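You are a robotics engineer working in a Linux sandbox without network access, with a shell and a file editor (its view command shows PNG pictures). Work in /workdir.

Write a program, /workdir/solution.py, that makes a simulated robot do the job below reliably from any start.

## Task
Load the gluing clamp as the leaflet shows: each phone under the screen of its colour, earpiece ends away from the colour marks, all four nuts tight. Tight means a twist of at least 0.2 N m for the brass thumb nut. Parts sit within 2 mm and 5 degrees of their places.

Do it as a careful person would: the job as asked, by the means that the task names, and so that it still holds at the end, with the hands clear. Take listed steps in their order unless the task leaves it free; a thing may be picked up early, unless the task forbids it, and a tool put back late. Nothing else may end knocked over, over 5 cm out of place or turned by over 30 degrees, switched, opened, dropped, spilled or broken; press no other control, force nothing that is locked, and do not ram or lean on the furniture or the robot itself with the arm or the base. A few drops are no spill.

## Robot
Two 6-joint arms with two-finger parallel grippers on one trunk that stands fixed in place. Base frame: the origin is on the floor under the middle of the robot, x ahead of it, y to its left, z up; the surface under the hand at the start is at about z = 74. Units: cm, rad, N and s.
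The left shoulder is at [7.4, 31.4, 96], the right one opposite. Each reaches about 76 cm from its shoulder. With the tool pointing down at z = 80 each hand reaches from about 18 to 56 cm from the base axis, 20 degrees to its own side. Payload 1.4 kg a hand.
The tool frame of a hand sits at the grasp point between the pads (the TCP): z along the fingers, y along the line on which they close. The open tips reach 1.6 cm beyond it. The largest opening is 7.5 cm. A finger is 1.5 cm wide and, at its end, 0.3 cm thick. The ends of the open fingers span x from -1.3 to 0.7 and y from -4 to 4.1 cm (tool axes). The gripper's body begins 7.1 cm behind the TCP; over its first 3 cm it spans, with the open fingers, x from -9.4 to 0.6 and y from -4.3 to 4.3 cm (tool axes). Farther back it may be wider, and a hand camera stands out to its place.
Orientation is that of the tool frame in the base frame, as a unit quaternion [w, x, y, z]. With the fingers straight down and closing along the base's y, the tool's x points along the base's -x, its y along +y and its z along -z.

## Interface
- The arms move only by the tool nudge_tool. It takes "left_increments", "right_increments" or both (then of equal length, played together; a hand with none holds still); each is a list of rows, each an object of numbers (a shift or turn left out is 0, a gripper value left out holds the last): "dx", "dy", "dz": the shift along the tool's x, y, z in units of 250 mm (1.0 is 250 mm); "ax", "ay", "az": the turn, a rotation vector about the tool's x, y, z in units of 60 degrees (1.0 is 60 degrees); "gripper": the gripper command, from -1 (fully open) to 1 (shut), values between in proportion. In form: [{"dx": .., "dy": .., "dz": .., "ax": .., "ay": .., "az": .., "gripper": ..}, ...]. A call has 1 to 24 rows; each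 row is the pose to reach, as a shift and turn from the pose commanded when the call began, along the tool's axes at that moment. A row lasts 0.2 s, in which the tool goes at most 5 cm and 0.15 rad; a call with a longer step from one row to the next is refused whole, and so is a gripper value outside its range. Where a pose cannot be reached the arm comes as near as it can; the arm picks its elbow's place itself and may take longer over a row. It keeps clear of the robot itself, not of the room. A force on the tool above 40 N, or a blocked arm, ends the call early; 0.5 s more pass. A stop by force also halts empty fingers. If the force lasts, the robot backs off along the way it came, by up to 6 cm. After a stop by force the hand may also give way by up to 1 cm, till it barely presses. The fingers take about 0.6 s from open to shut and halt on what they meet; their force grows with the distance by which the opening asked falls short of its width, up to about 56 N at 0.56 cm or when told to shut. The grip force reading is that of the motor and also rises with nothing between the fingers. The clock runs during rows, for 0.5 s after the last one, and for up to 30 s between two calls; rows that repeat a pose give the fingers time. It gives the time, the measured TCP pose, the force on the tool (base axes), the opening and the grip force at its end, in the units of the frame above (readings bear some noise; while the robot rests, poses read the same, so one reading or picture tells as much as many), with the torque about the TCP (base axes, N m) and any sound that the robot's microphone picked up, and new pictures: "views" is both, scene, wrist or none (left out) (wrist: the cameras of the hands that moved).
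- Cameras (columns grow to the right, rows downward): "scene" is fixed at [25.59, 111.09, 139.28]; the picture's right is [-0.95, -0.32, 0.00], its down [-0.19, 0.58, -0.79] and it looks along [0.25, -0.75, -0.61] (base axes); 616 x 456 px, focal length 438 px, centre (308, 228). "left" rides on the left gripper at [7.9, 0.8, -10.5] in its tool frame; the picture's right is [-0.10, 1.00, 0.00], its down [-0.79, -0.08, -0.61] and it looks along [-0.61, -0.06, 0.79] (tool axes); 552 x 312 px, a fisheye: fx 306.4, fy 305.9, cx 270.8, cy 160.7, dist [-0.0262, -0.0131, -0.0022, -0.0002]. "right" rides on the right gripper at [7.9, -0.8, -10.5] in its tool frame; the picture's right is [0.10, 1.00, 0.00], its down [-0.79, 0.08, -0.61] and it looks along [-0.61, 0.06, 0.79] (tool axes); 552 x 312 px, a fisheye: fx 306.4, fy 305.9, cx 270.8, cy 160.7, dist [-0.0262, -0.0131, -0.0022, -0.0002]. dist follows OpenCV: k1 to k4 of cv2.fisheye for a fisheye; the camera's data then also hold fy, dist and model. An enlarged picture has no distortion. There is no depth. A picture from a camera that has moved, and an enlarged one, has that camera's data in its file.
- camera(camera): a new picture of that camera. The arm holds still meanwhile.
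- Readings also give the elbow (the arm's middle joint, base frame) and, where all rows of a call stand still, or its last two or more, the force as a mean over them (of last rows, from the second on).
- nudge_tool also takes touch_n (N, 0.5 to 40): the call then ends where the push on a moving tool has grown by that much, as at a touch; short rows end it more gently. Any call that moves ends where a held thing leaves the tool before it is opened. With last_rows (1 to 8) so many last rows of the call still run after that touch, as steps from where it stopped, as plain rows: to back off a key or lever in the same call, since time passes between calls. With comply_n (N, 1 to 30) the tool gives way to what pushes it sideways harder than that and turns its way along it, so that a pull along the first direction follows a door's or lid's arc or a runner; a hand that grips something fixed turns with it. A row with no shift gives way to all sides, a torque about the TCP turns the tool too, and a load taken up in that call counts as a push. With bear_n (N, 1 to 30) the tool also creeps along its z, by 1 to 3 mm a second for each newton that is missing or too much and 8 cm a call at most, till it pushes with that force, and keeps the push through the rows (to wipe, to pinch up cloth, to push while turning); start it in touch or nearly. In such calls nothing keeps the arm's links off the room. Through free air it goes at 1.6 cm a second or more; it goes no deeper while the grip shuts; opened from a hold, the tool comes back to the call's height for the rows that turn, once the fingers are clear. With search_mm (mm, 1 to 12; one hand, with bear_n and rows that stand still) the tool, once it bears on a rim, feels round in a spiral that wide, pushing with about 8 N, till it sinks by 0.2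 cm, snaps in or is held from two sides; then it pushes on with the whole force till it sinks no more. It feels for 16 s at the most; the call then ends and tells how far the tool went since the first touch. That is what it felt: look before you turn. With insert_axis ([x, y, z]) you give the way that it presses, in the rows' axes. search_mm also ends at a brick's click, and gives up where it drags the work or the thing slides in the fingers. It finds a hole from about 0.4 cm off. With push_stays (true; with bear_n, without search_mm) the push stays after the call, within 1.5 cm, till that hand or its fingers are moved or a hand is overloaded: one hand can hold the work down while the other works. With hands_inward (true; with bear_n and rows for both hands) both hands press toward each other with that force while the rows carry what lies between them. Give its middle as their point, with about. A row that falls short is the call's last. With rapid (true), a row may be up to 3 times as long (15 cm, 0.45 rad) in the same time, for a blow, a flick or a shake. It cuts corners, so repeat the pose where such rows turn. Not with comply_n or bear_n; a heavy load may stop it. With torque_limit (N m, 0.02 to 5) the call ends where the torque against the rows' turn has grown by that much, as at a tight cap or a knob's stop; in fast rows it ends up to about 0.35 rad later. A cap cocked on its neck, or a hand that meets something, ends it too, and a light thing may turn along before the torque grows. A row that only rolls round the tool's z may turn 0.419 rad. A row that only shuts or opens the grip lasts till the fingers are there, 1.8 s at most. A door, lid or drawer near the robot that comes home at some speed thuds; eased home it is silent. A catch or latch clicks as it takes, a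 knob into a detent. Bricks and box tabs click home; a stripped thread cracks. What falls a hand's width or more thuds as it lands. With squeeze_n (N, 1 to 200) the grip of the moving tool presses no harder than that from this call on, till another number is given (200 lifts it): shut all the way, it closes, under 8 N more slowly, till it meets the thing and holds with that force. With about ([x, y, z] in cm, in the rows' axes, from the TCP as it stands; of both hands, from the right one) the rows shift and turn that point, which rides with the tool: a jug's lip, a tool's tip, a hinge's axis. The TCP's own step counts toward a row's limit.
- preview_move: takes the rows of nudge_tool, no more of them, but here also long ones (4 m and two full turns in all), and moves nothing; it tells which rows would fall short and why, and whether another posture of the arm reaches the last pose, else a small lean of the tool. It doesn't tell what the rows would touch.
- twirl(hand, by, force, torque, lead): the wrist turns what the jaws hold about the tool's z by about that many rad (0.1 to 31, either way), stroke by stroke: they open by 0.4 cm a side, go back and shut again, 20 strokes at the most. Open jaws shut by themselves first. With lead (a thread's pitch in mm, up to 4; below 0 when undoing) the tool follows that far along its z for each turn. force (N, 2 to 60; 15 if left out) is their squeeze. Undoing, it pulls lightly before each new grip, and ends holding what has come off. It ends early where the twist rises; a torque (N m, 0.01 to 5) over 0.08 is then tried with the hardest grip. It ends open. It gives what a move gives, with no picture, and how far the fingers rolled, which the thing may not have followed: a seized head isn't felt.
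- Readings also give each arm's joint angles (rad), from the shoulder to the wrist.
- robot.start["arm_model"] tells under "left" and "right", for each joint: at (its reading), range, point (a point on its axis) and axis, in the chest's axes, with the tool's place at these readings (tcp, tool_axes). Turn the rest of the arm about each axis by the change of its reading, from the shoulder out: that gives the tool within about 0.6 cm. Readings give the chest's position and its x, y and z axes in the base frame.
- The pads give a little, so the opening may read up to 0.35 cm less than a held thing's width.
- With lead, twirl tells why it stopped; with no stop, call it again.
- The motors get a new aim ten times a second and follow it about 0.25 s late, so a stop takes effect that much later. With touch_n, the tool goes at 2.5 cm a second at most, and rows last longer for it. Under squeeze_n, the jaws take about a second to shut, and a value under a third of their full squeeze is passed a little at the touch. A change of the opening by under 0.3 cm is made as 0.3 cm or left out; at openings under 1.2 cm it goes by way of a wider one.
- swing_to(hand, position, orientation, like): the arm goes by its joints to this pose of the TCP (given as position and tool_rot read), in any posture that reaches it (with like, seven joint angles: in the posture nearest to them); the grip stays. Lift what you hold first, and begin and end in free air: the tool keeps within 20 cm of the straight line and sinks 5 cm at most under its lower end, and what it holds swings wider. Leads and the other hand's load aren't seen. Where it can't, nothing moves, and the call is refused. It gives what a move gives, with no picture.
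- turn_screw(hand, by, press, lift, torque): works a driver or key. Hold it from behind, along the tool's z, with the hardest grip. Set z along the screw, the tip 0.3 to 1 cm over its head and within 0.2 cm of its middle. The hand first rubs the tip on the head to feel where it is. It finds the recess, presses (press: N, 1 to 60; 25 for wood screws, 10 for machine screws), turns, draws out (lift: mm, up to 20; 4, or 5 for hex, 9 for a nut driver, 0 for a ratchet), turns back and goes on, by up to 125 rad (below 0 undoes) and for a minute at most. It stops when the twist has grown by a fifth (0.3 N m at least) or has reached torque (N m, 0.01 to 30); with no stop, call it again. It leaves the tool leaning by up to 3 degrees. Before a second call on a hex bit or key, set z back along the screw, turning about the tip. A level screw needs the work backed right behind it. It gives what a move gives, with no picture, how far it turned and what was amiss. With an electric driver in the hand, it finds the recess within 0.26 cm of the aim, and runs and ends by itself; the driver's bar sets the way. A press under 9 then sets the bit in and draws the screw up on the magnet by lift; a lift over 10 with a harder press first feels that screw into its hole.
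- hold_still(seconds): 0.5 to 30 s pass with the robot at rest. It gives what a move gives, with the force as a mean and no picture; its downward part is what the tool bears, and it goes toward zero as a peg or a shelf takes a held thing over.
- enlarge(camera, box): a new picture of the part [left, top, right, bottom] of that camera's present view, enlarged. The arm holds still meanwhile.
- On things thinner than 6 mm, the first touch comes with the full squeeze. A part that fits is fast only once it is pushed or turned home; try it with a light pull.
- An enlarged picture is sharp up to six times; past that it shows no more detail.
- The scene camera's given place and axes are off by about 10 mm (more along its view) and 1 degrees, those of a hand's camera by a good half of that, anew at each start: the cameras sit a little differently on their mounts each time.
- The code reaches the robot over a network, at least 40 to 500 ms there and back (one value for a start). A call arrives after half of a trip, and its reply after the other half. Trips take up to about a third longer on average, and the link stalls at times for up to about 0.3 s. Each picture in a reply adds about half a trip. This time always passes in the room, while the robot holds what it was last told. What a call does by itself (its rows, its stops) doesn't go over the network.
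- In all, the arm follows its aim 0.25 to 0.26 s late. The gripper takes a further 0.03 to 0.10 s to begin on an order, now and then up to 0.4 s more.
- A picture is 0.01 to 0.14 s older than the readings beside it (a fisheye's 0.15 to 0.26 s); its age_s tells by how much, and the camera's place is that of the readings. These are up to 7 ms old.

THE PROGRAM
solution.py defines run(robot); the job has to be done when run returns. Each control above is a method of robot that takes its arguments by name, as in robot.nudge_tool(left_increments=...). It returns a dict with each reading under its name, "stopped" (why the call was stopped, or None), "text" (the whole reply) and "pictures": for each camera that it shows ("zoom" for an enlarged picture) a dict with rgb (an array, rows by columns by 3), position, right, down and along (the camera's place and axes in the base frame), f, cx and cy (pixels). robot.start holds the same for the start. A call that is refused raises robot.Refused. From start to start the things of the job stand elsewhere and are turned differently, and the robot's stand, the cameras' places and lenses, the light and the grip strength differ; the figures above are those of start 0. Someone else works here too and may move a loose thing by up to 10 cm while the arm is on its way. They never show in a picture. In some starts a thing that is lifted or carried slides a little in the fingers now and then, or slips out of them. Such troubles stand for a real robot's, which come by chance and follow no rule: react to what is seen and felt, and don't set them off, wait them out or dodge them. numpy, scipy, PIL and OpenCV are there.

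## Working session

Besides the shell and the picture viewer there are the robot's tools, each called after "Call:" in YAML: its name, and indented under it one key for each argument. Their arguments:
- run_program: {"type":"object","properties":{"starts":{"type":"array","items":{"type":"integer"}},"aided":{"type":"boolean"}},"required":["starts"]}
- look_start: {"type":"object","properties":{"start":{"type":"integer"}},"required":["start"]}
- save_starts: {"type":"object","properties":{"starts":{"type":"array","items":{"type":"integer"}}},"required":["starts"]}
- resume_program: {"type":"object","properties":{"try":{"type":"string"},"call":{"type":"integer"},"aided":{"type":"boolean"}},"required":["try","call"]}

Start 0 reads:
time_s: 0.0
left_position: [21.33, 50.89, 98.57]
left_tool_rot: [-0.009, -0.007, 1.0, 0.0]
left_ft_force: [0.1, 0.6, 0.3]
left_moment: [-0.01, -0.01, -0.03]
left_opening: 7.49
left_grip_force: 0.1
left_joint angles: [-0.808, 0.072, 0.0, 1.733, 1.351, 1.583, -0.794]
left_elbow: [8.69, 32.79, 122.29]
right_position: [26.92, -2.29, 96.27]
right_tool_rot: [-0.004, -0.008, 1.0, 0.008]
right_ft_force: [-0.5, 0.4, -0.3]
right_moment: [0.04, 0.01, 0.02]
right_opening: 7.49
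right_grip_force: 0.1
right_joint angles: [0.826, 0.396, 0.0, 1.417, 1.321, 1.555, 0.81]
right_elbow: [14.3, -21.0, 120.39]
chest position: [0.01, -0.01, 96.01]
chest axes: [[1.0, 0.0, 0.0], [0.0, 1.0, 0.0], [0.0, 0.0, 1.0]]
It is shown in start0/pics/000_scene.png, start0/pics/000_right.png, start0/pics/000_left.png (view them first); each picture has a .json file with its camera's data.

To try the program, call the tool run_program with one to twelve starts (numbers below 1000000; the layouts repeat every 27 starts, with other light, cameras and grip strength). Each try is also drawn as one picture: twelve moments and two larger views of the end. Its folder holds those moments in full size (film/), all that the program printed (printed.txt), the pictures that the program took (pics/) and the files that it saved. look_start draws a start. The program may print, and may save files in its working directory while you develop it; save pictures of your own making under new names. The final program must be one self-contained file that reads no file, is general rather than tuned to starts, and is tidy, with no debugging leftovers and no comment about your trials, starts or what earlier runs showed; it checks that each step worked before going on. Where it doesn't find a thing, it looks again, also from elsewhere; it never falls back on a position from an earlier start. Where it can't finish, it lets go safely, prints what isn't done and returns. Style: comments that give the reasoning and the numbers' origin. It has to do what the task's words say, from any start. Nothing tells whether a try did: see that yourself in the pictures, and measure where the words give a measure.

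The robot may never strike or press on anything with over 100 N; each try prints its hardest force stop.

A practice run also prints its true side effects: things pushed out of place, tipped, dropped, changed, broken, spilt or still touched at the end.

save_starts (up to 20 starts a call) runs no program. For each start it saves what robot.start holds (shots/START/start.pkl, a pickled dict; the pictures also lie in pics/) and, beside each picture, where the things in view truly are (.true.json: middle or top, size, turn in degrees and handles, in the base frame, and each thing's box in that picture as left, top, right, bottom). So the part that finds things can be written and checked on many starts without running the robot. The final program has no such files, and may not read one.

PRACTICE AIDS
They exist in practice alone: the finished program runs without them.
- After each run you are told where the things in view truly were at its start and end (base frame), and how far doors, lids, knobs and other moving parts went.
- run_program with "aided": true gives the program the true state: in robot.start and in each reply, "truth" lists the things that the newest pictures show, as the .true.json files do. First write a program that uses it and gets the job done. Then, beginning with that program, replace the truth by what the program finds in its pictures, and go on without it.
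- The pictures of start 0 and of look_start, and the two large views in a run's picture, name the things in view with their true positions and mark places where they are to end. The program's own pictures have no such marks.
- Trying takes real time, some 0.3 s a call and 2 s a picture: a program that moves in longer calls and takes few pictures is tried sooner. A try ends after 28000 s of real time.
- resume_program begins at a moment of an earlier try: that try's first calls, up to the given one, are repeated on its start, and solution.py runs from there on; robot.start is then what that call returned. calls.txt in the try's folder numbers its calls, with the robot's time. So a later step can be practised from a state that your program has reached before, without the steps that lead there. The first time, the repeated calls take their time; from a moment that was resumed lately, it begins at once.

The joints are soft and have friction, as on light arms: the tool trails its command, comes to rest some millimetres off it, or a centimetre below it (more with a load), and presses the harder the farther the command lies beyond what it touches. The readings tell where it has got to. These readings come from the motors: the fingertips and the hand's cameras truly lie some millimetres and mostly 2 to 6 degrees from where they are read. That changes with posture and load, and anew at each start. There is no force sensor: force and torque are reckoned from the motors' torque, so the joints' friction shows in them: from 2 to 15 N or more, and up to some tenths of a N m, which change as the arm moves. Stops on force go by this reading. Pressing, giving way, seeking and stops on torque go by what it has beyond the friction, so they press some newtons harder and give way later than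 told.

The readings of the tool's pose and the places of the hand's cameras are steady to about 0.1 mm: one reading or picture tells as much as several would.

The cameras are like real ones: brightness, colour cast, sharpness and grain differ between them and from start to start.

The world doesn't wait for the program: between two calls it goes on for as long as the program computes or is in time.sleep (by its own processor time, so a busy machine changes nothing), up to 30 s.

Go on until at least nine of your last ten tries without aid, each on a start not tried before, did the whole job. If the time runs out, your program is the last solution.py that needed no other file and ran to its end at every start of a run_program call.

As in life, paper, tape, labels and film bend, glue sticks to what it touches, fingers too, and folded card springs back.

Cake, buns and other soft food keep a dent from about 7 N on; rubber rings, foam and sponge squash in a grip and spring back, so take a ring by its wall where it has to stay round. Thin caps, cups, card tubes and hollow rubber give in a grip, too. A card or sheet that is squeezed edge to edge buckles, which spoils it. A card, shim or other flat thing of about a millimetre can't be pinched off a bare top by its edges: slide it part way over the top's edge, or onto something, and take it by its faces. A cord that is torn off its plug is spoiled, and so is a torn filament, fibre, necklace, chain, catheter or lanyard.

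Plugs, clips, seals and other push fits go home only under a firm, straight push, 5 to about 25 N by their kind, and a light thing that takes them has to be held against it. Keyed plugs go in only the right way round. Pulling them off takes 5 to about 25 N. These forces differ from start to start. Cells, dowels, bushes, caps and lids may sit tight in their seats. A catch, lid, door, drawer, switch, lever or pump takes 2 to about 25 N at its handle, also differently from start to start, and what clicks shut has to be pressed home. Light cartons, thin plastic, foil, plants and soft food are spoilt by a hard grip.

```bash
cd /workdir; ls -laR . | head -50; cat start0/pics/*.json; nproc; free -g; python3 -c "import numpy, scipy, cv2, PIL; print(numpy.__version__, scipy.__version__, cv2.__version__, PIL.__version__)"; python3 --version
```

```text
.:
total 16
drwxr-xr-x  4 agent agent 4096 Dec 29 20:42 .
drwxr-xr-x 22 root  root  4096 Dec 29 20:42 ..
drwxr-xr-x  2 agent agent 4096 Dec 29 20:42 pics
drwxr-xr-x  3 agent agent 4096 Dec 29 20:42 start0

./pics:
total 8
drwxr-xr-x 2 agent agent 4096 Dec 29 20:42 .
drwxr-xr-x 4 agent agent 4096 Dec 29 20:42 ..

./start0:
total 12
drwxr-xr-x 3 agent agent 4096 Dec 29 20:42 .
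drwxr-xr-x 4 agent agent 4096 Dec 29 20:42 ..
drwxr-xr-x 2 agent agent 4096 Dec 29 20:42 pics

./start0/pics:
total 1028
drwxr-xr-x 2 agent agent   4096 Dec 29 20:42 .
drwxr-xr-x 3 agent agent   4096 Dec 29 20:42 ..
-rw-r--r-- 1 agent agent    276 Jan  1  1970 000_left.json
-rw-r--r-- 1 agent agent 261857 Jan  1  1970 000_left.png
-rw-r--r-- 1 agent agent    273 Jan  1  1970 000_right.json
-rw-r--r-- 1 agent agent 288524 Jan  1  1970 000_right.png
-rw-r--r-- 1 agent agent    197 Jan  1  1970 000_scene.json
-rw-r--r-- 1 agent agent 475264 Jan  1  1970 000_scene.png
{"position": [13.48, 51.5, 109.17], "right": [0.0838, 0.9965, -0.0007], "down": [0.7989, -0.0668, 0.5977], "along": [0.5955, -0.0507, -0.8017], "f": 306.4, "cx": 270.8, "cy": 160.7, "fy": 305.9, "dist": [-0.0262, -0.0131, -0.0022, -0.0002], "model": "fisheye", "age_s": 0.219}{"position": [19.25, -3.37, 106.74], "right": [-0.1127, 0.9935, 0.0169], "down": [0.79, 0.0793, 0.6079], "along": [0.6027, 0.0818, -0.7938], "f": 306.4, "cx": 270.8, "cy": 160.7, "fy": 305.9, "dist": [-0.0262, -0.0131, -0.0022, -0.0002], "model": "fisheye", "age_s": 0.222}{"position": [25.59, 111.09, 139.28], "right": [-0.9477, -0.3192, 0.0], "down": [-0.1941, 0.5762, -0.7939], "along": [0.2534, -0.7524, -0.608], "f": 437.5, "cx": 308.0, "cy": 228.0, "age_s": 0.085}2
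               total        used        free      shared  buff/cache   available
Mem:               3           0           3           0           0           3
Swap:              0           0           0
2.3.5 1.16.1 4.12.0 12.3.0
Python 3.13.15
```

View /workdir/start0/pics/000_scene.png

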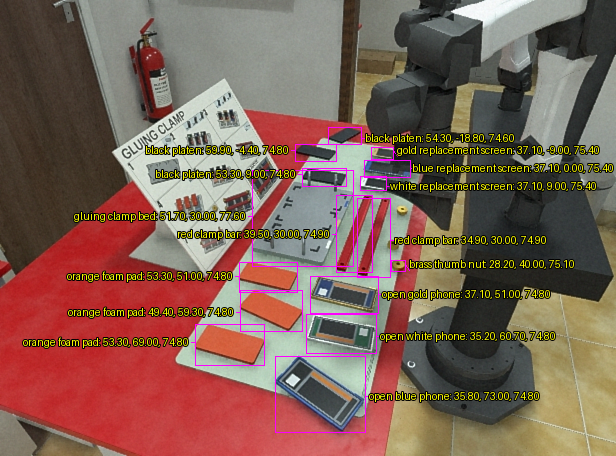

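View /workdir/start0/pics/000_right.png

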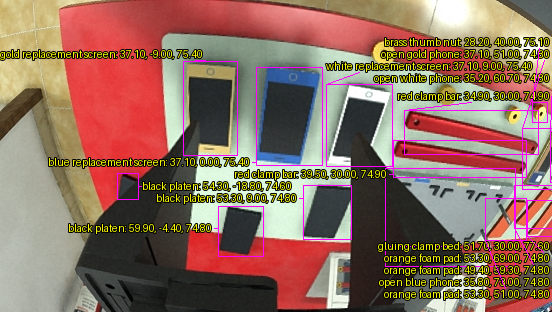

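View /workdir/start0/pics/000_left.png

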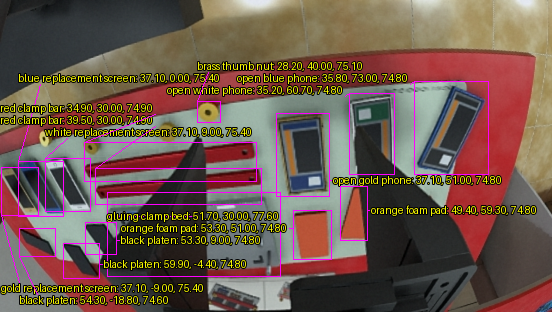

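```bash
cd /workdir; cat > solution.py <<'EOF'
import pickle, numpy as np
from PIL import Image
def run(robot):
    s = robot.start
    print({k:(v if k not in('pictures',) else list(v)) for k,v in s.items()})
    for i,box in enumerate([[105,70,295,270],[110,75,210,175],[180,75,280,175],[130,150,230,250],[190,140,290,240],[245,165,365,270],[325,190,425,285],[355,140,425,200],[290,120,370,195],[270,260,390,440],[185,255,305,375]]):
        r = robot.enlarge(camera='scene', box=box)
        p = r['pictures']['zoom']
        print(i, p['rgb'].shape, {k:v for k,v in p.items() if k!='rgb'}, r.get('text'))
EOF
```

```text
(no output)
```

Call:
run_program:
  starts: [0]
  aided: true

```text
start 0: the program ran to its end; ended at 3 s after 11 calls; force stops 0; side effects: none; picture: runs/001_start0/film.png
truly, at the start (base frame, cm): gluing clamp bed middle [51.7, 30.0, 77.6], turned -90.0 degrees; open white phone middle [35.2, 60.7, 74.8], turned 94.0 degrees; white replacement screen middle [37.1, 9.0, 75.4], turned -90.0 degrees; orange foam pad middle [53.3, 69.0, 74.8], turned -90.0 degrees; black platen middle [53.3, 9.0, 74.8], turned -90.0 degrees; open gold phone middle [37.1, 51.0, 74.8], turned -90.0 degrees; gold replacement screen middle [37.1, -9.0, 75.4], turned -90.0 degrees; orange foam pad middle [49.4, 59.3, 74.8], turned -102.0 degrees; black platen middle [59.9, -4.4, 74.8], turned 83.0 degrees; open blue phone middle [35.8, 73.0, 74.8], turned -110.0 degrees; blue replacement screen middle [37.1, 0.0, 75.4], turned -90.0 degrees; orange foam pad middle [53.3, 51.0, 74.8], turned -90.0 degrees; black platen middle [54.3, -18.8, 74.6], turned 160.0 degrees; red clamp bar middle [39.5, 30.0, 74.9], turned -90.0 degrees; red clamp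 bar middle [34.9, 30.0, 74.9], turned -90.0 degrees; brass thumb nut middle [28.2, 40.0, 75.1], turned -109.0 degrees
truly, at the end (base frame, cm): gluing clamp bed middle [51.7, 30.0, 77.6], turned -90.0 degrees; open white phone middle [35.2, 60.7, 74.8], turned 94.0 degrees; white replacement screen middle [37.1, 9.0, 75.4], turned -90.0 degrees; orange foam pad middle [53.3, 69.0, 74.8], turned -90.0 degrees; black platen middle [53.3, 9.0, 74.8], turned -90.0 degrees; open gold phone middle [37.1, 51.0, 74.8], turned -90.0 degrees; gold replacement screen middle [37.1, -9.0, 75.4], turned -90.0 degrees; orange foam pad middle [49.4, 59.3, 74.8], turned -102.0 degrees; black platen middle [59.9, -4.4, 74.8], turned 83.0 degrees; open blue phone middle [35.8, 73.0, 74.8], turned -110.0 degrees; blue replacement screen middle [37.1, 0.0, 75.4], turned -90.0 degrees; orange foam pad middle [53.3, 51.0, 74.8], turned -90.0 degrees; black platen middle [54.3, -18.8, 74.6], turned 160.0 degrees; red clamp bar middle [39.5, 30.0, 74.9], turned -90.0 degrees; red clamp bar middle [34.9, 30.0, 74.9], turned -90.0 degrees; brass thumb nut middle [28.2, 40.0, 75.1], turned -109.0 degrees
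-0.7524, -0.608 ]), 'f': 1995.0, 'cx': 663.7, 'cy': 697.7, 'age_s': 0.054} 4.56 times; it has an f, cx and cy of its own
3 (456, 616, 3) {'position': array([ 25.59, 111.09, 139.28]), 'right': array([-0.9477, -0.3192,  0.    ]), 'down': array([-0.1941,  0.5762, -0.7939]), 'along': array([ 0.2534, -0.7524, -0.608 ]), 'f': 1995.0, 'cx': 891.7, 'cy': 355.7, 'age_s': 0.046} 4.56 times; it has an f, cx and cy of its own
4 (456, 616, 3) {'position': array([ 25.59, 111.09, 139.28]), 'right': array([-0.9477, -0.3192,  0.    ]), 'down': array([-0.1941,  0.5762, -0.7939]), 'along': array([ 0.2534, -0.7524, -0.608 ]), 'f': 1995.0, 'cx': 618.1, 'cy': 401.3, 'age_s': 0.059} 4.56 times; it has an f, cx and cy of its own
5 (456, 616, 3) {'position': array([ 25.59, 111.09, 139.28]), 'right': array([-0.9477, -0.3192,  0.    ]), 'down': array([-0.1941,  0.5762, -0.7939]), 'along': array([ 0.2534, -0.7524, -0.608 ]), 'f': 1900.0, 'cx': 321.0, 'cy': 273.6, 'age_s': 0.042} 4.34 times; it has an f, cx and cy of its own
6 (456, 616, 3) {'position': array([ 25.59, 111.09, 139.28]), 'right': array([-0.9477, -0.3192,  0.    ]), 'down': array([-0.1941,  0.5762, -0.7939]), 'along': array([ 0.2534, -0.7524, -0.608 ]), 'f': 2100.0, 'cx': -13.6, 'cy': 182.4, 'age_s': 0.092} 4.80 times; it has an f, cx and cy of its own
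7 (456, 616, 3) {'position': array([ 25.59, 111.09, 139.28]), 'right': array([-0.9477, -0.3192,  0.    ]), 'down': array([-0.1941,  0.5762, -0.7939]), 'along': array([ 0.2534, -0.7524, -0.608 ]), 'f': 3325.0, 'cx': -315.2, 'cy': 668.8, 'age_s': 0.065} 7.60 times; it has an f, cx and cy of its own
8 (456, 616, 3) {'position': array([ 25.59, 111.09, 139.28]), 'right': array([-0.9477, -0.3192,  0.    ]), 'down': array([-0.1941,  0.5762, -0.7939]), 'along': array([ 0.2534, -0.7524, -0.608 ]), 'f': 2660.0, 'cx': 174.2, 'cy': 656.6, 'age_s': 0.094} 6.08 times; it has an f, cx and cy of its own
9 (456, 616, 3) {'position': array([ 25.59, 111.09, 139.28]), 'right': array([-0.9477, -0.3192,  0.    ]), 'down': array([-0.1941,  0.5762, -0.7939]), 'along': array([ 0.2534, -0.7524, -0.608 ]), 'f': 1108.3, 'cx': 252.3, 'cy': -81.1, 'age_s': 0.057} 2.53 times; it has an f, cx and cy of its own
10 (456, 616, 3) {'position': array([ 25.59, 111.09, 139.28]), 'right': array([-0.9477, -0.3192,  0.    ]), 'down': array([-0.1941,  0.5762, -0.7939]), 'along': array([ 0.2534, -0.7524, -0.608 ]), 'f': 1662.5, 'cx': 547.4, 'cy': -102.6, 'age_s': 0.077} 3.80 times; it has an f, cx and cy of its own
```

Call:
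save_starts:
  starts: [0,1,2,3,4,5,6,7,8,9,10,11,12,13]

```text
shots/0: start.pkl, pics/000_scene.true.json, pics/000_right.true.json, pics/000_left.true.json
shots/1: start.pkl, pics/000_scene.true.json, pics/000_right.true.json, pics/000_left.true.json
shots/2: start.pkl, pics/000_scene.true.json, pics/000_right.true.json, pics/000_left.true.json
shots/3: start.pkl, pics/000_scene.true.json, pics/000_right.true.json, pics/000_left.true.json
shots/4: start.pkl, pics/000_scene.true.json, pics/000_right.true.json, pics/000_left.true.json
shots/5: start.pkl, pics/000_scene.true.json, pics/000_right.true.json, pics/000_left.true.json
shots/6: start.pkl, pics/000_scene.true.json, pics/000_right.true.json, pics/000_left.true.json
shots/7: start.pkl, pics/000_scene.true.json, pics/000_right.true.json, pics/000_left.true.json
shots/8: start.pkl, pics/000_scene.true.json, pics/000_right.true.json, pics/000_left.true.json
shots/9: start.pkl, pics/000_scene.true.json, pics/000_right.true.json, pics/000_left.true.json
shots/10: start.pkl, pics/000_scene.true.json, pics/000_right.true.json, pics/000_left.true.json
shots/11: start.pkl, pics/000_scene.true.json, pics/000_right.true.json, pics/000_left.true.json
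shots/12: start.pkl, pics/000_scene.true.json, pics/000_right.true.json, pics/000_left.true.json
shots/13: start.pkl, pics/000_scene.true.json, pics/000_right.true.json, pics/000_left.true.json
```

```bash
cd /workdir; ls -R runs | head -60; head -c 6000 runs/001_start0/printed.txt; echo; cat shots/0/pics/000_scene.true.json
```

```text
runs:
001_start0

runs/001_start0:
calls.txt
film
film.png
pics
printed.txt
solution.py

runs/001_start0/film:
00_0s.png
01_0s.png
02_0s.png
03_0s.png
04_0s.png
05_0s.png
06_3s.png
07_3s.png
08_3s.png
09_3s.png
10_3s.png
11_3s.png

runs/001_start0/pics:
000_left.json
000_left.png
000_right.json
000_right.png
000_scene.json
000_scene.png
001_zoom.json
001_zoom.png
002_zoom.json
002_zoom.png
003_zoom.json
003_zoom.png
004_zoom.json
004_zoom.png
005_zoom.json
005_zoom.png
006_zoom.json
006_zoom.png
007_zoom.json
007_zoom.png
008_zoom.json
008_zoom.png
009_zoom.json
009_zoom.png
010_zoom.json
010_zoom.png
011_zoom.json
011_zoom.png
{'stopped': None, 'text': 'time_s: 0.0\nleft_position: [21.33, 50.89, 98.57]\nleft_tool_rot: [-0.009, -0.007, 1.0, 0.0]\nleft_ft_force: [0.1, 0.6, 0.3]\nleft_moment: [-0.01, -0.01, -0.03]\nleft_opening: 7.49\nleft_grip_force: 0.1\nleft_joint angles: [-0.808, 0.072, 0.0, 1.733, 1.351, 1.583, -0.794]\nleft_elbow: [8.69, 32.79, 122.29]\nright_position: [26.92, -2.29, 96.27]\nright_tool_rot: [-0.004, -0.008, 1.0, 0.008]\nright_ft_force: [-0.5, 0.4, -0.3]\nright_moment: [0.04, 0.01, 0.02]\nright_opening: 7.49\nright_grip_force: 0.1\nright_joint angles: [0.826, 0.396, 0.0, 1.417, 1.321, 1.555, 0.81]\nright_elbow: [14.3, -21.0, 120.39]\nchest position: [0.01, -0.01, 96.01]\nchest axes: [[1.0, 0.0, 0.0], [0.0, 1.0, 0.0], [0.0, 0.0, 1.0]]', 'time_s': 0.0, 'left_position': [21.33, 50.89, 98.57], 'left_tool_rot': [-0.009, -0.007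, 1.0, 0.0], 'left_ft_force': [0.1, 0.6, 0.3], 'left_moment': [-0.01, -0.01, -0.03], 'left_opening': 7.49, 'left_grip_force': 0.1, 'left_joint angles': [-0.808, 0.072, 0.0, 1.733, 1.351, 1.583, -0.794], 'left_elbow': [8.69, 32.79, 122.29], 'right_position': [26.92, -2.29, 96.27], 'right_tool_rot': [-0.004, -0.008, 1.0, 0.008], 'right_ft_force': [-0.5, 0.4, -0.3], 'right_moment': [0.04, 0.01, 0.02], 'right_opening': 7.49, 'right_grip_force': 0.1, 'right_joint angles': [0.826, 0.396, 0.0, 1.417, 1.321, 1.555, 0.81], 'right_elbow': [14.3, -21.0, 120.39], 'chest position': [0.01, -0.01, 96.01], 'chest axes': [[1.0, 0.0, 0.0], [0.0, 1.0, 0.0], [0.0, 0.0, 1.0]], 'truth': [{'name': 'gluing clamp bed', 'centre': [51.7, 30.0, 77.6], 'size': [29.0, 16.5, 6.4], 'yaw': -90.0, 'tilt': 0, 'foot_top_z': [74.4, 80.8]}, {'name': 'open white phone', 'centre': [35.2, 60.7, 74.8], 'size': [5.6, 11.6, 0.8], 'yaw': 94.0, 'tilt': 0, 'foot_top_z': [74.4, 75.2]}, {'name': 'white replacement screen', 'centre': [37.1, 9.0, 75.4], 'size': [5.2, 11.2, 0.3], 'yaw': -90.0, 'tilt': 0, 'foot_top_z': [75.3, 75.6]}, {'name': 'orange foam pad', 'centre': [53.3, 69.0, 74.8], 'size': [5.2, 11.2, 0.8], 'yaw': -90.0, 'tilt': 0, 'foot_top_z': [74.4, 75.2]}, {'name': 'black platen', 'centre': [53.3, 9.0, 74.8], 'size': [5.5, 11.4, 0.8], 'yaw': -90.0, 'tilt': 0, 'foot_top_z': [74.4, 75.2]}, {'name': 'open gold phone', 'centre': [37.1, 51.0, 74.8], 'size': [5.9, 12.4, 0.8], 'yaw': -90.0, 'tilt': 0, 'foot_top_z': [74.4, 75.2]}, {'name': 'gold replacement screen', 'centre': [37.1, -9.0, 75.4], 'size': [5.5, 12.0, 0.3], 'yaw': -90.0, 'tilt': 0, 'foot_top_z': [75.3, 75.6]}, {'name': 'orange foam pad', 'centre': [49.4, 59.3, 74.8], 'size': [5.2, 11.2, 0.8], 'yaw': -102.0, 'tilt': 0, 'foot_top_z': [74.4, 75.2]}, {'name':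 'black platen', 'centre': [59.9, -4.4, 74.8], 'size': [5.5, 11.4, 0.8], 'yaw': 83.0, 'tilt': 0, 'foot_top_z': [74.4, 75.2]}, {'name': 'open blue phone', 'centre': [35.8, 73.0, 74.8], 'size': [6.2, 13.2, 0.8], 'yaw': -110.0, 'tilt': 0, 'foot_top_z': [74.4, 75.2]}, {'name': 'blue replacement screen', 'centre': [37.1, 0.0, 75.4], 'size': [5.8, 12.8, 0.3], 'yaw': -90.0, 'tilt': 0, 'foot_top_z': [75.3, 75.6]}, {'name': 'orange foam pad', 'centre': [53.3, 51.0, 74.8], 'size': [5.2, 11.2, 0.8], 'yaw': -90.0, 'tilt': 0, 'foot_top_z': [74.4, 75.2]}, {'name': 'black platen', 'centre': [54.3, -18.8, 74.6], 'size': [5.5, 11.4, 0.8], 'yaw': 160.0, 'tilt': 2, 'foot_top_z': [74.0, 75.3]}, {'name': 'red clamp bar', 'centre': [39.5, 30.0, 74.9], 'size': [29.0, 2.2, 1.0], 'yaw': -90.0, 'tilt': 0, 'foot_top_z': [74.4, 75.4]}, {'name': 'red clamp bar', 'centre': [34.9, 30.0, 74.9], 'size': [29.0, 2.2, 1.0], 'yaw': -90.0, 'tilt': 0, 'foot_top_z': [74.4, 75.4]}, {'name': 'brass thumb nut', 'centre': [28.2, 40.0, 75.1], 'size': [2.6, 2.6, 1.4], 'yaw': -109.0, 'tilt': 0, 'foot_top_z': [74.4, 75.8]}], 'pictures': ['scene', 'right', 'left'], 'arm_model': {'left': {'at': [-0.80809, 0.07086, 0.0, 1.73311, 1.35054, 1.58371, -0.79378], 'range': [[-2.58309, 3.01942], [-1.53589, 2.05949], [0.0, 0.0], [0.03491, 3.05433], [-1.53589, 1.53589], [0.03491, 3.10669], [-2.05949, 2.05949]], 'point': [[6.0, 30.0, -4.09], [7.38, 31.44, 0.0], [7.38, 31.44, 0.0], [8.67, 32.79, 26.33], [26.1, 51.03, 26.51], [28.76, 53.82, 19.06], [25.97, 50.96, 15.58]], 'axis': [[0.0, 0.0, -1.0], [-0.723, 0.6909, 0.0], [0.0, 0.0, 0.0], [-0.723, 0.6909, 0.0], [-0.723, 0.6909, 0.0], [0.6908, 0.7229, -0.0129], [0.0182, 0.0004, 0.9998]], 'slides': [False, False, False, False, False, False, False], 'tcp': [21.33, 50.89, 2.57], 'tool_axes':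 [[-0.9997, -0.0143, 0.0182], [-0.0143, 0.9999, -0.0001], [-0.0182, -0.0004, -0.9998]]}, 'right': {'at': [0.82519, 0.39654, 0.0, 1.41791, 1.32069, 1.55544, 0.80948], 'range': [[-2.58309, 3.01942], [-1.53589, 2.05949], [0.0, 0.0], [0.03491, 3.05433], [-1.53589, 1.53589], [0.03491, 3.10669], [-2.05949, 2.05949]], 'point': [[6.0, -30.0, -4.09], [7.36, -28.53, 0.0], [7.36, -28.53, 0.0], [14.27, -21.04, 24.35], [31.39, -2.51, 24.26], [34.1, 0.43, 16.89], [31.4, -2.42, 13.33]], 'axis': [[0.0, 0.0, 1.0], [-0.7347, 0.6784, 0.0], [0.0, 0.0, 0.0], [-0.7347, 0.6784, 0.0], [-0.7347, 0.6784, 0.0], [-0.6784, -0.7346, -0.0065], [-0.0069, 0.0153, -0.9999]], 'slides': [False, False, False, False, False, False, False], 'tcp': [26.91, -2.29, 0.26], 'tool_axes': [[-0.9999, -0.0158, 0.0067], [-0.0157, 0.9998, 0.0154], [-0.0069, 0.0153, -0.9999]]}}}
0 (456, 616, 3) {'position': array([ 25.59, 111.09, 139.28]), 'right': array([-0.9477, -0.3192,  0.    ]), 'down': array([-0.1941,  0.5762, -0.7939]), 'along': array([ 0.2534, -0.7524, -0.608 ]), 'f': 997.5, 'cx': 554.2, 'cy': 360.2, 'age_s': 0.071} 2.28 times; it has an f, cx and cy of its own
1 (456, 616, 3) {'position': array([ 25.59, 111.09, 139.28]), 'right': array([-0.9477, -0.3192,  0.    ]), 'down': array([-0.1941,  0.5762, -0.7939]), 'along': array([ 0.2534, -0.7524, -0.608 ]), 'f': 1995.0, 'cx': 982.9, 'cy': 697.7, 'age_s': 0.034} 4.56 times; it has an f, cx and cy of its own
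2 (456, 616, 3) {'position': array([ 25.59, 111.09, 139.28]), 'right': array([-0.9477, -0.3192,  0.    ]), 'down': array([-0.1941,  
{"time_s": 0.0, "things": [{"name": "gluing clamp bed", "centre": [51.7, 30.0, 77.6], "size": [29.0, 16.5, 6.4], "yaw": -90.0, "tilt": 0, "foot_top_z": [74.4, 80.8], "box": [252, 170, 353, 266]}, {"name": "open white phone", "centre": [35.2, 60.7, 74.8], "size": [5.6, 11.6, 0.8], "yaw": 94.0, "tilt": 0, "foot_top_z": [74.4, 75.2], "box": [306, 314, 376, 353]}, {"name": "white replacement screen", "centre": [37.1, 9.0, 75.4], "size": [5.2, 11.2, 0.3], "yaw": -90.0, "tilt": 0, "foot_top_z": [75.3, 75.6], "box": [360, 176, 386, 190]}, {"name": "orange foam pad", "centre": [53.3, 69.0, 74.8], "size": [5.2, 11.2, 0.8], "yaw": -90.0, "tilt": 0, "foot_top_z": [74.4, 75.2], "box": [195, 324, 264, 365]}, {"name": "black platen", "centre": [53.3, 9.0, 74.8], "size": [5.5, 11.4, 0.8], "yaw": -90.0, "tilt": 0, "foot_top_z": [74.4, 75.2], "box": [302, 168, 346, 186]}, {"name": "open gold phone", "centre": [37.1, 51.0, 74.8], "size": [5.9, 12.4, 0.8], "yaw": -90.0, "tilt": 0, "foot_top_z": [74.4, 75.2], "box": [310, 276, 378, 313]}, {"name": "gold replacement screen", "centre": [37.1, -9.0, 75.4], "size": [5.5, 12.0, 0.3], "yaw": -90.0, "tilt": 0, "foot_top_z": [75.3, 75.6], "box": [371, 147, 393, 159]}, {"name": "orange foam pad", "centre": [49.4, 59.3, 74.8], "size": [5.2, 11.2, 0.8], "yaw": -102.0, "tilt": 0, "foot_top_z": [74.4, 75.2], "box": [240, 290, 302, 331]}, {"name": "black platen", "centre": [59.9, -4.4, 74.8], "size": [5.5, 11.4, 0.8], "yaw": 83.0, "tilt": 0, "foot_top_z": [74.4, 75.2], "box": [295, 144, 336, 161]}, {"name": "open blue phone", "centre": [35.8, 73.0, 74.8], "size": [6.2, 13.2, 0.8], "yaw": -110.0, "tilt": 0, "foot_top_z": [74.4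, 75.2], "box": [275, 356, 365, 432]}, {"name": "blue replacement screen", "centre": [37.1, 0.0, 75.4], "size": [5.8, 12.8, 0.3], "yaw": -90.0, "tilt": 0, "foot_top_z": [75.3, 75.6], "box": [364, 160, 410, 177]}, {"name": "orange foam pad", "centre": [53.3, 51.0, 74.8], "size": [5.2, 11.2, 0.8], "yaw": -90.0, "tilt": 0, "foot_top_z": [74.4, 75.2], "box": [239, 262, 297, 292]}, {"name": "black platen", "centre": [54.3, -18.8, 74.6], "size": [5.5, 11.4, 0.8], "yaw": 160.0, "tilt": 2, "foot_top_z": [74.0, 75.3], "box": [328, 127, 361, 144]}, {"name": "red clamp bar", "centre": [39.5, 30.0, 74.9], "size": [29.0, 2.2, 1.0], "yaw": -90.0, "tilt": 0, "foot_top_z": [74.4, 75.4], "box": [336, 195, 372, 272]}, {"name": "red clamp bar", "centre": [34.9, 30.0, 74.9], "size": [29.0, 2.2, 1.0], "yaw": -90.0, "tilt": 0, "foot_top_z": [74.4, 75.4], "box": [357, 198, 390, 277]}, {"name": "brass thumb nut", "centre": [28.2, 40.0, 75.1], "size": [2.6, 2.6, 1.4], "yaw": -109.0, "tilt": 0, "foot_top_z": [74.4, 75.8], "box": [391, 260, 405, 271]}]}
```

View /workdir/runs/001_start0/pics/001_zoom.png

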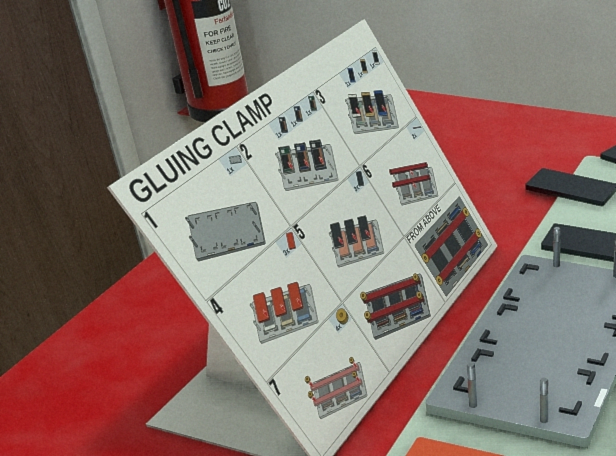

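View /workdir/runs/001_start0/pics/006_zoom.png

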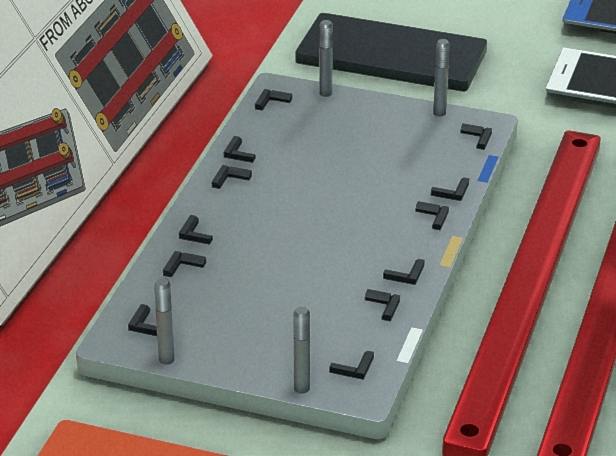

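View /workdir/runs/001_start0/film.png

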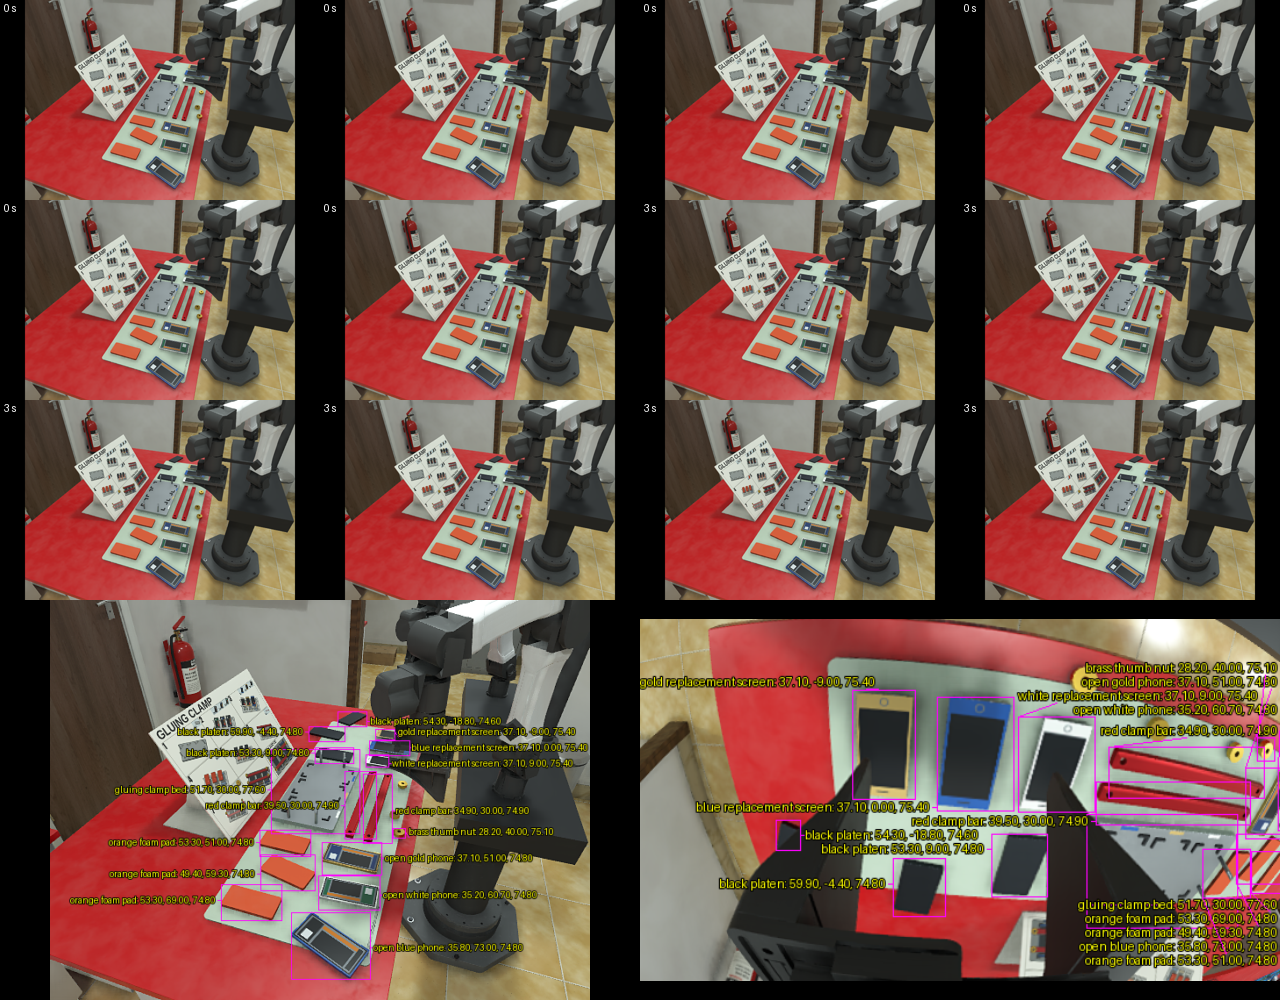

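```bash
cd /workdir; mkdir -p tmp tools; cat > tools/mont.py <<'EOF'
import sys
from PIL import Image, ImageDraw
def mont(files, out, cols=2, scale=1.0):
    ims=[Image.open(f).convert('RGB') for f in files]
    ims=[im.resize((int(im.width*scale),int(im.height*scale)),Image.LANCZOS) if scale!=1 else im for im in ims]
    w=max(i.width for i in ims); h=max(i.height for i in ims)
    rows=(len(ims)+cols-1)//cols
    M=Image.new('RGB',(w*cols,h*rows))
    d=ImageDraw.Draw(M)
    for k,(im,f) in enumerate(zip(ims,files)):
        M.paste(im,((k%cols)*w,(k//cols)*h))
        d.text(((k%cols)*w+3,(k//cols)*h+3),f[-32:],fill=(255,255,0))
    M.save(out)
if __name__=='__main__':
    mont(sys.argv[4:],sys.argv[1],int(sys.argv[2]),float(sys.argv[3]))
EOF
P=runs/001_start0/pics
python3 tools/mont.py tmp/a.png 2 1.3 $P/002_zoom.png $P/003_zoom.png $P/004_zoom.png $P/005_zoom.png
python3 tools/mont.py tmp/b.png 2 1.3 $P/007_zoom.png $P/008_zoom.png $P/009_zoom.png $P/010_zoom.png
python3 tools/mont.py tmp/c.png 3 1 shots/{1,2,3,4,5,6}/pics/000_scene.png
python3 tools/mont.py tmp/d.png 3 1 shots/{7,8,9,10,11,12}/pics/000_scene.png
```

```text
(no output)
```

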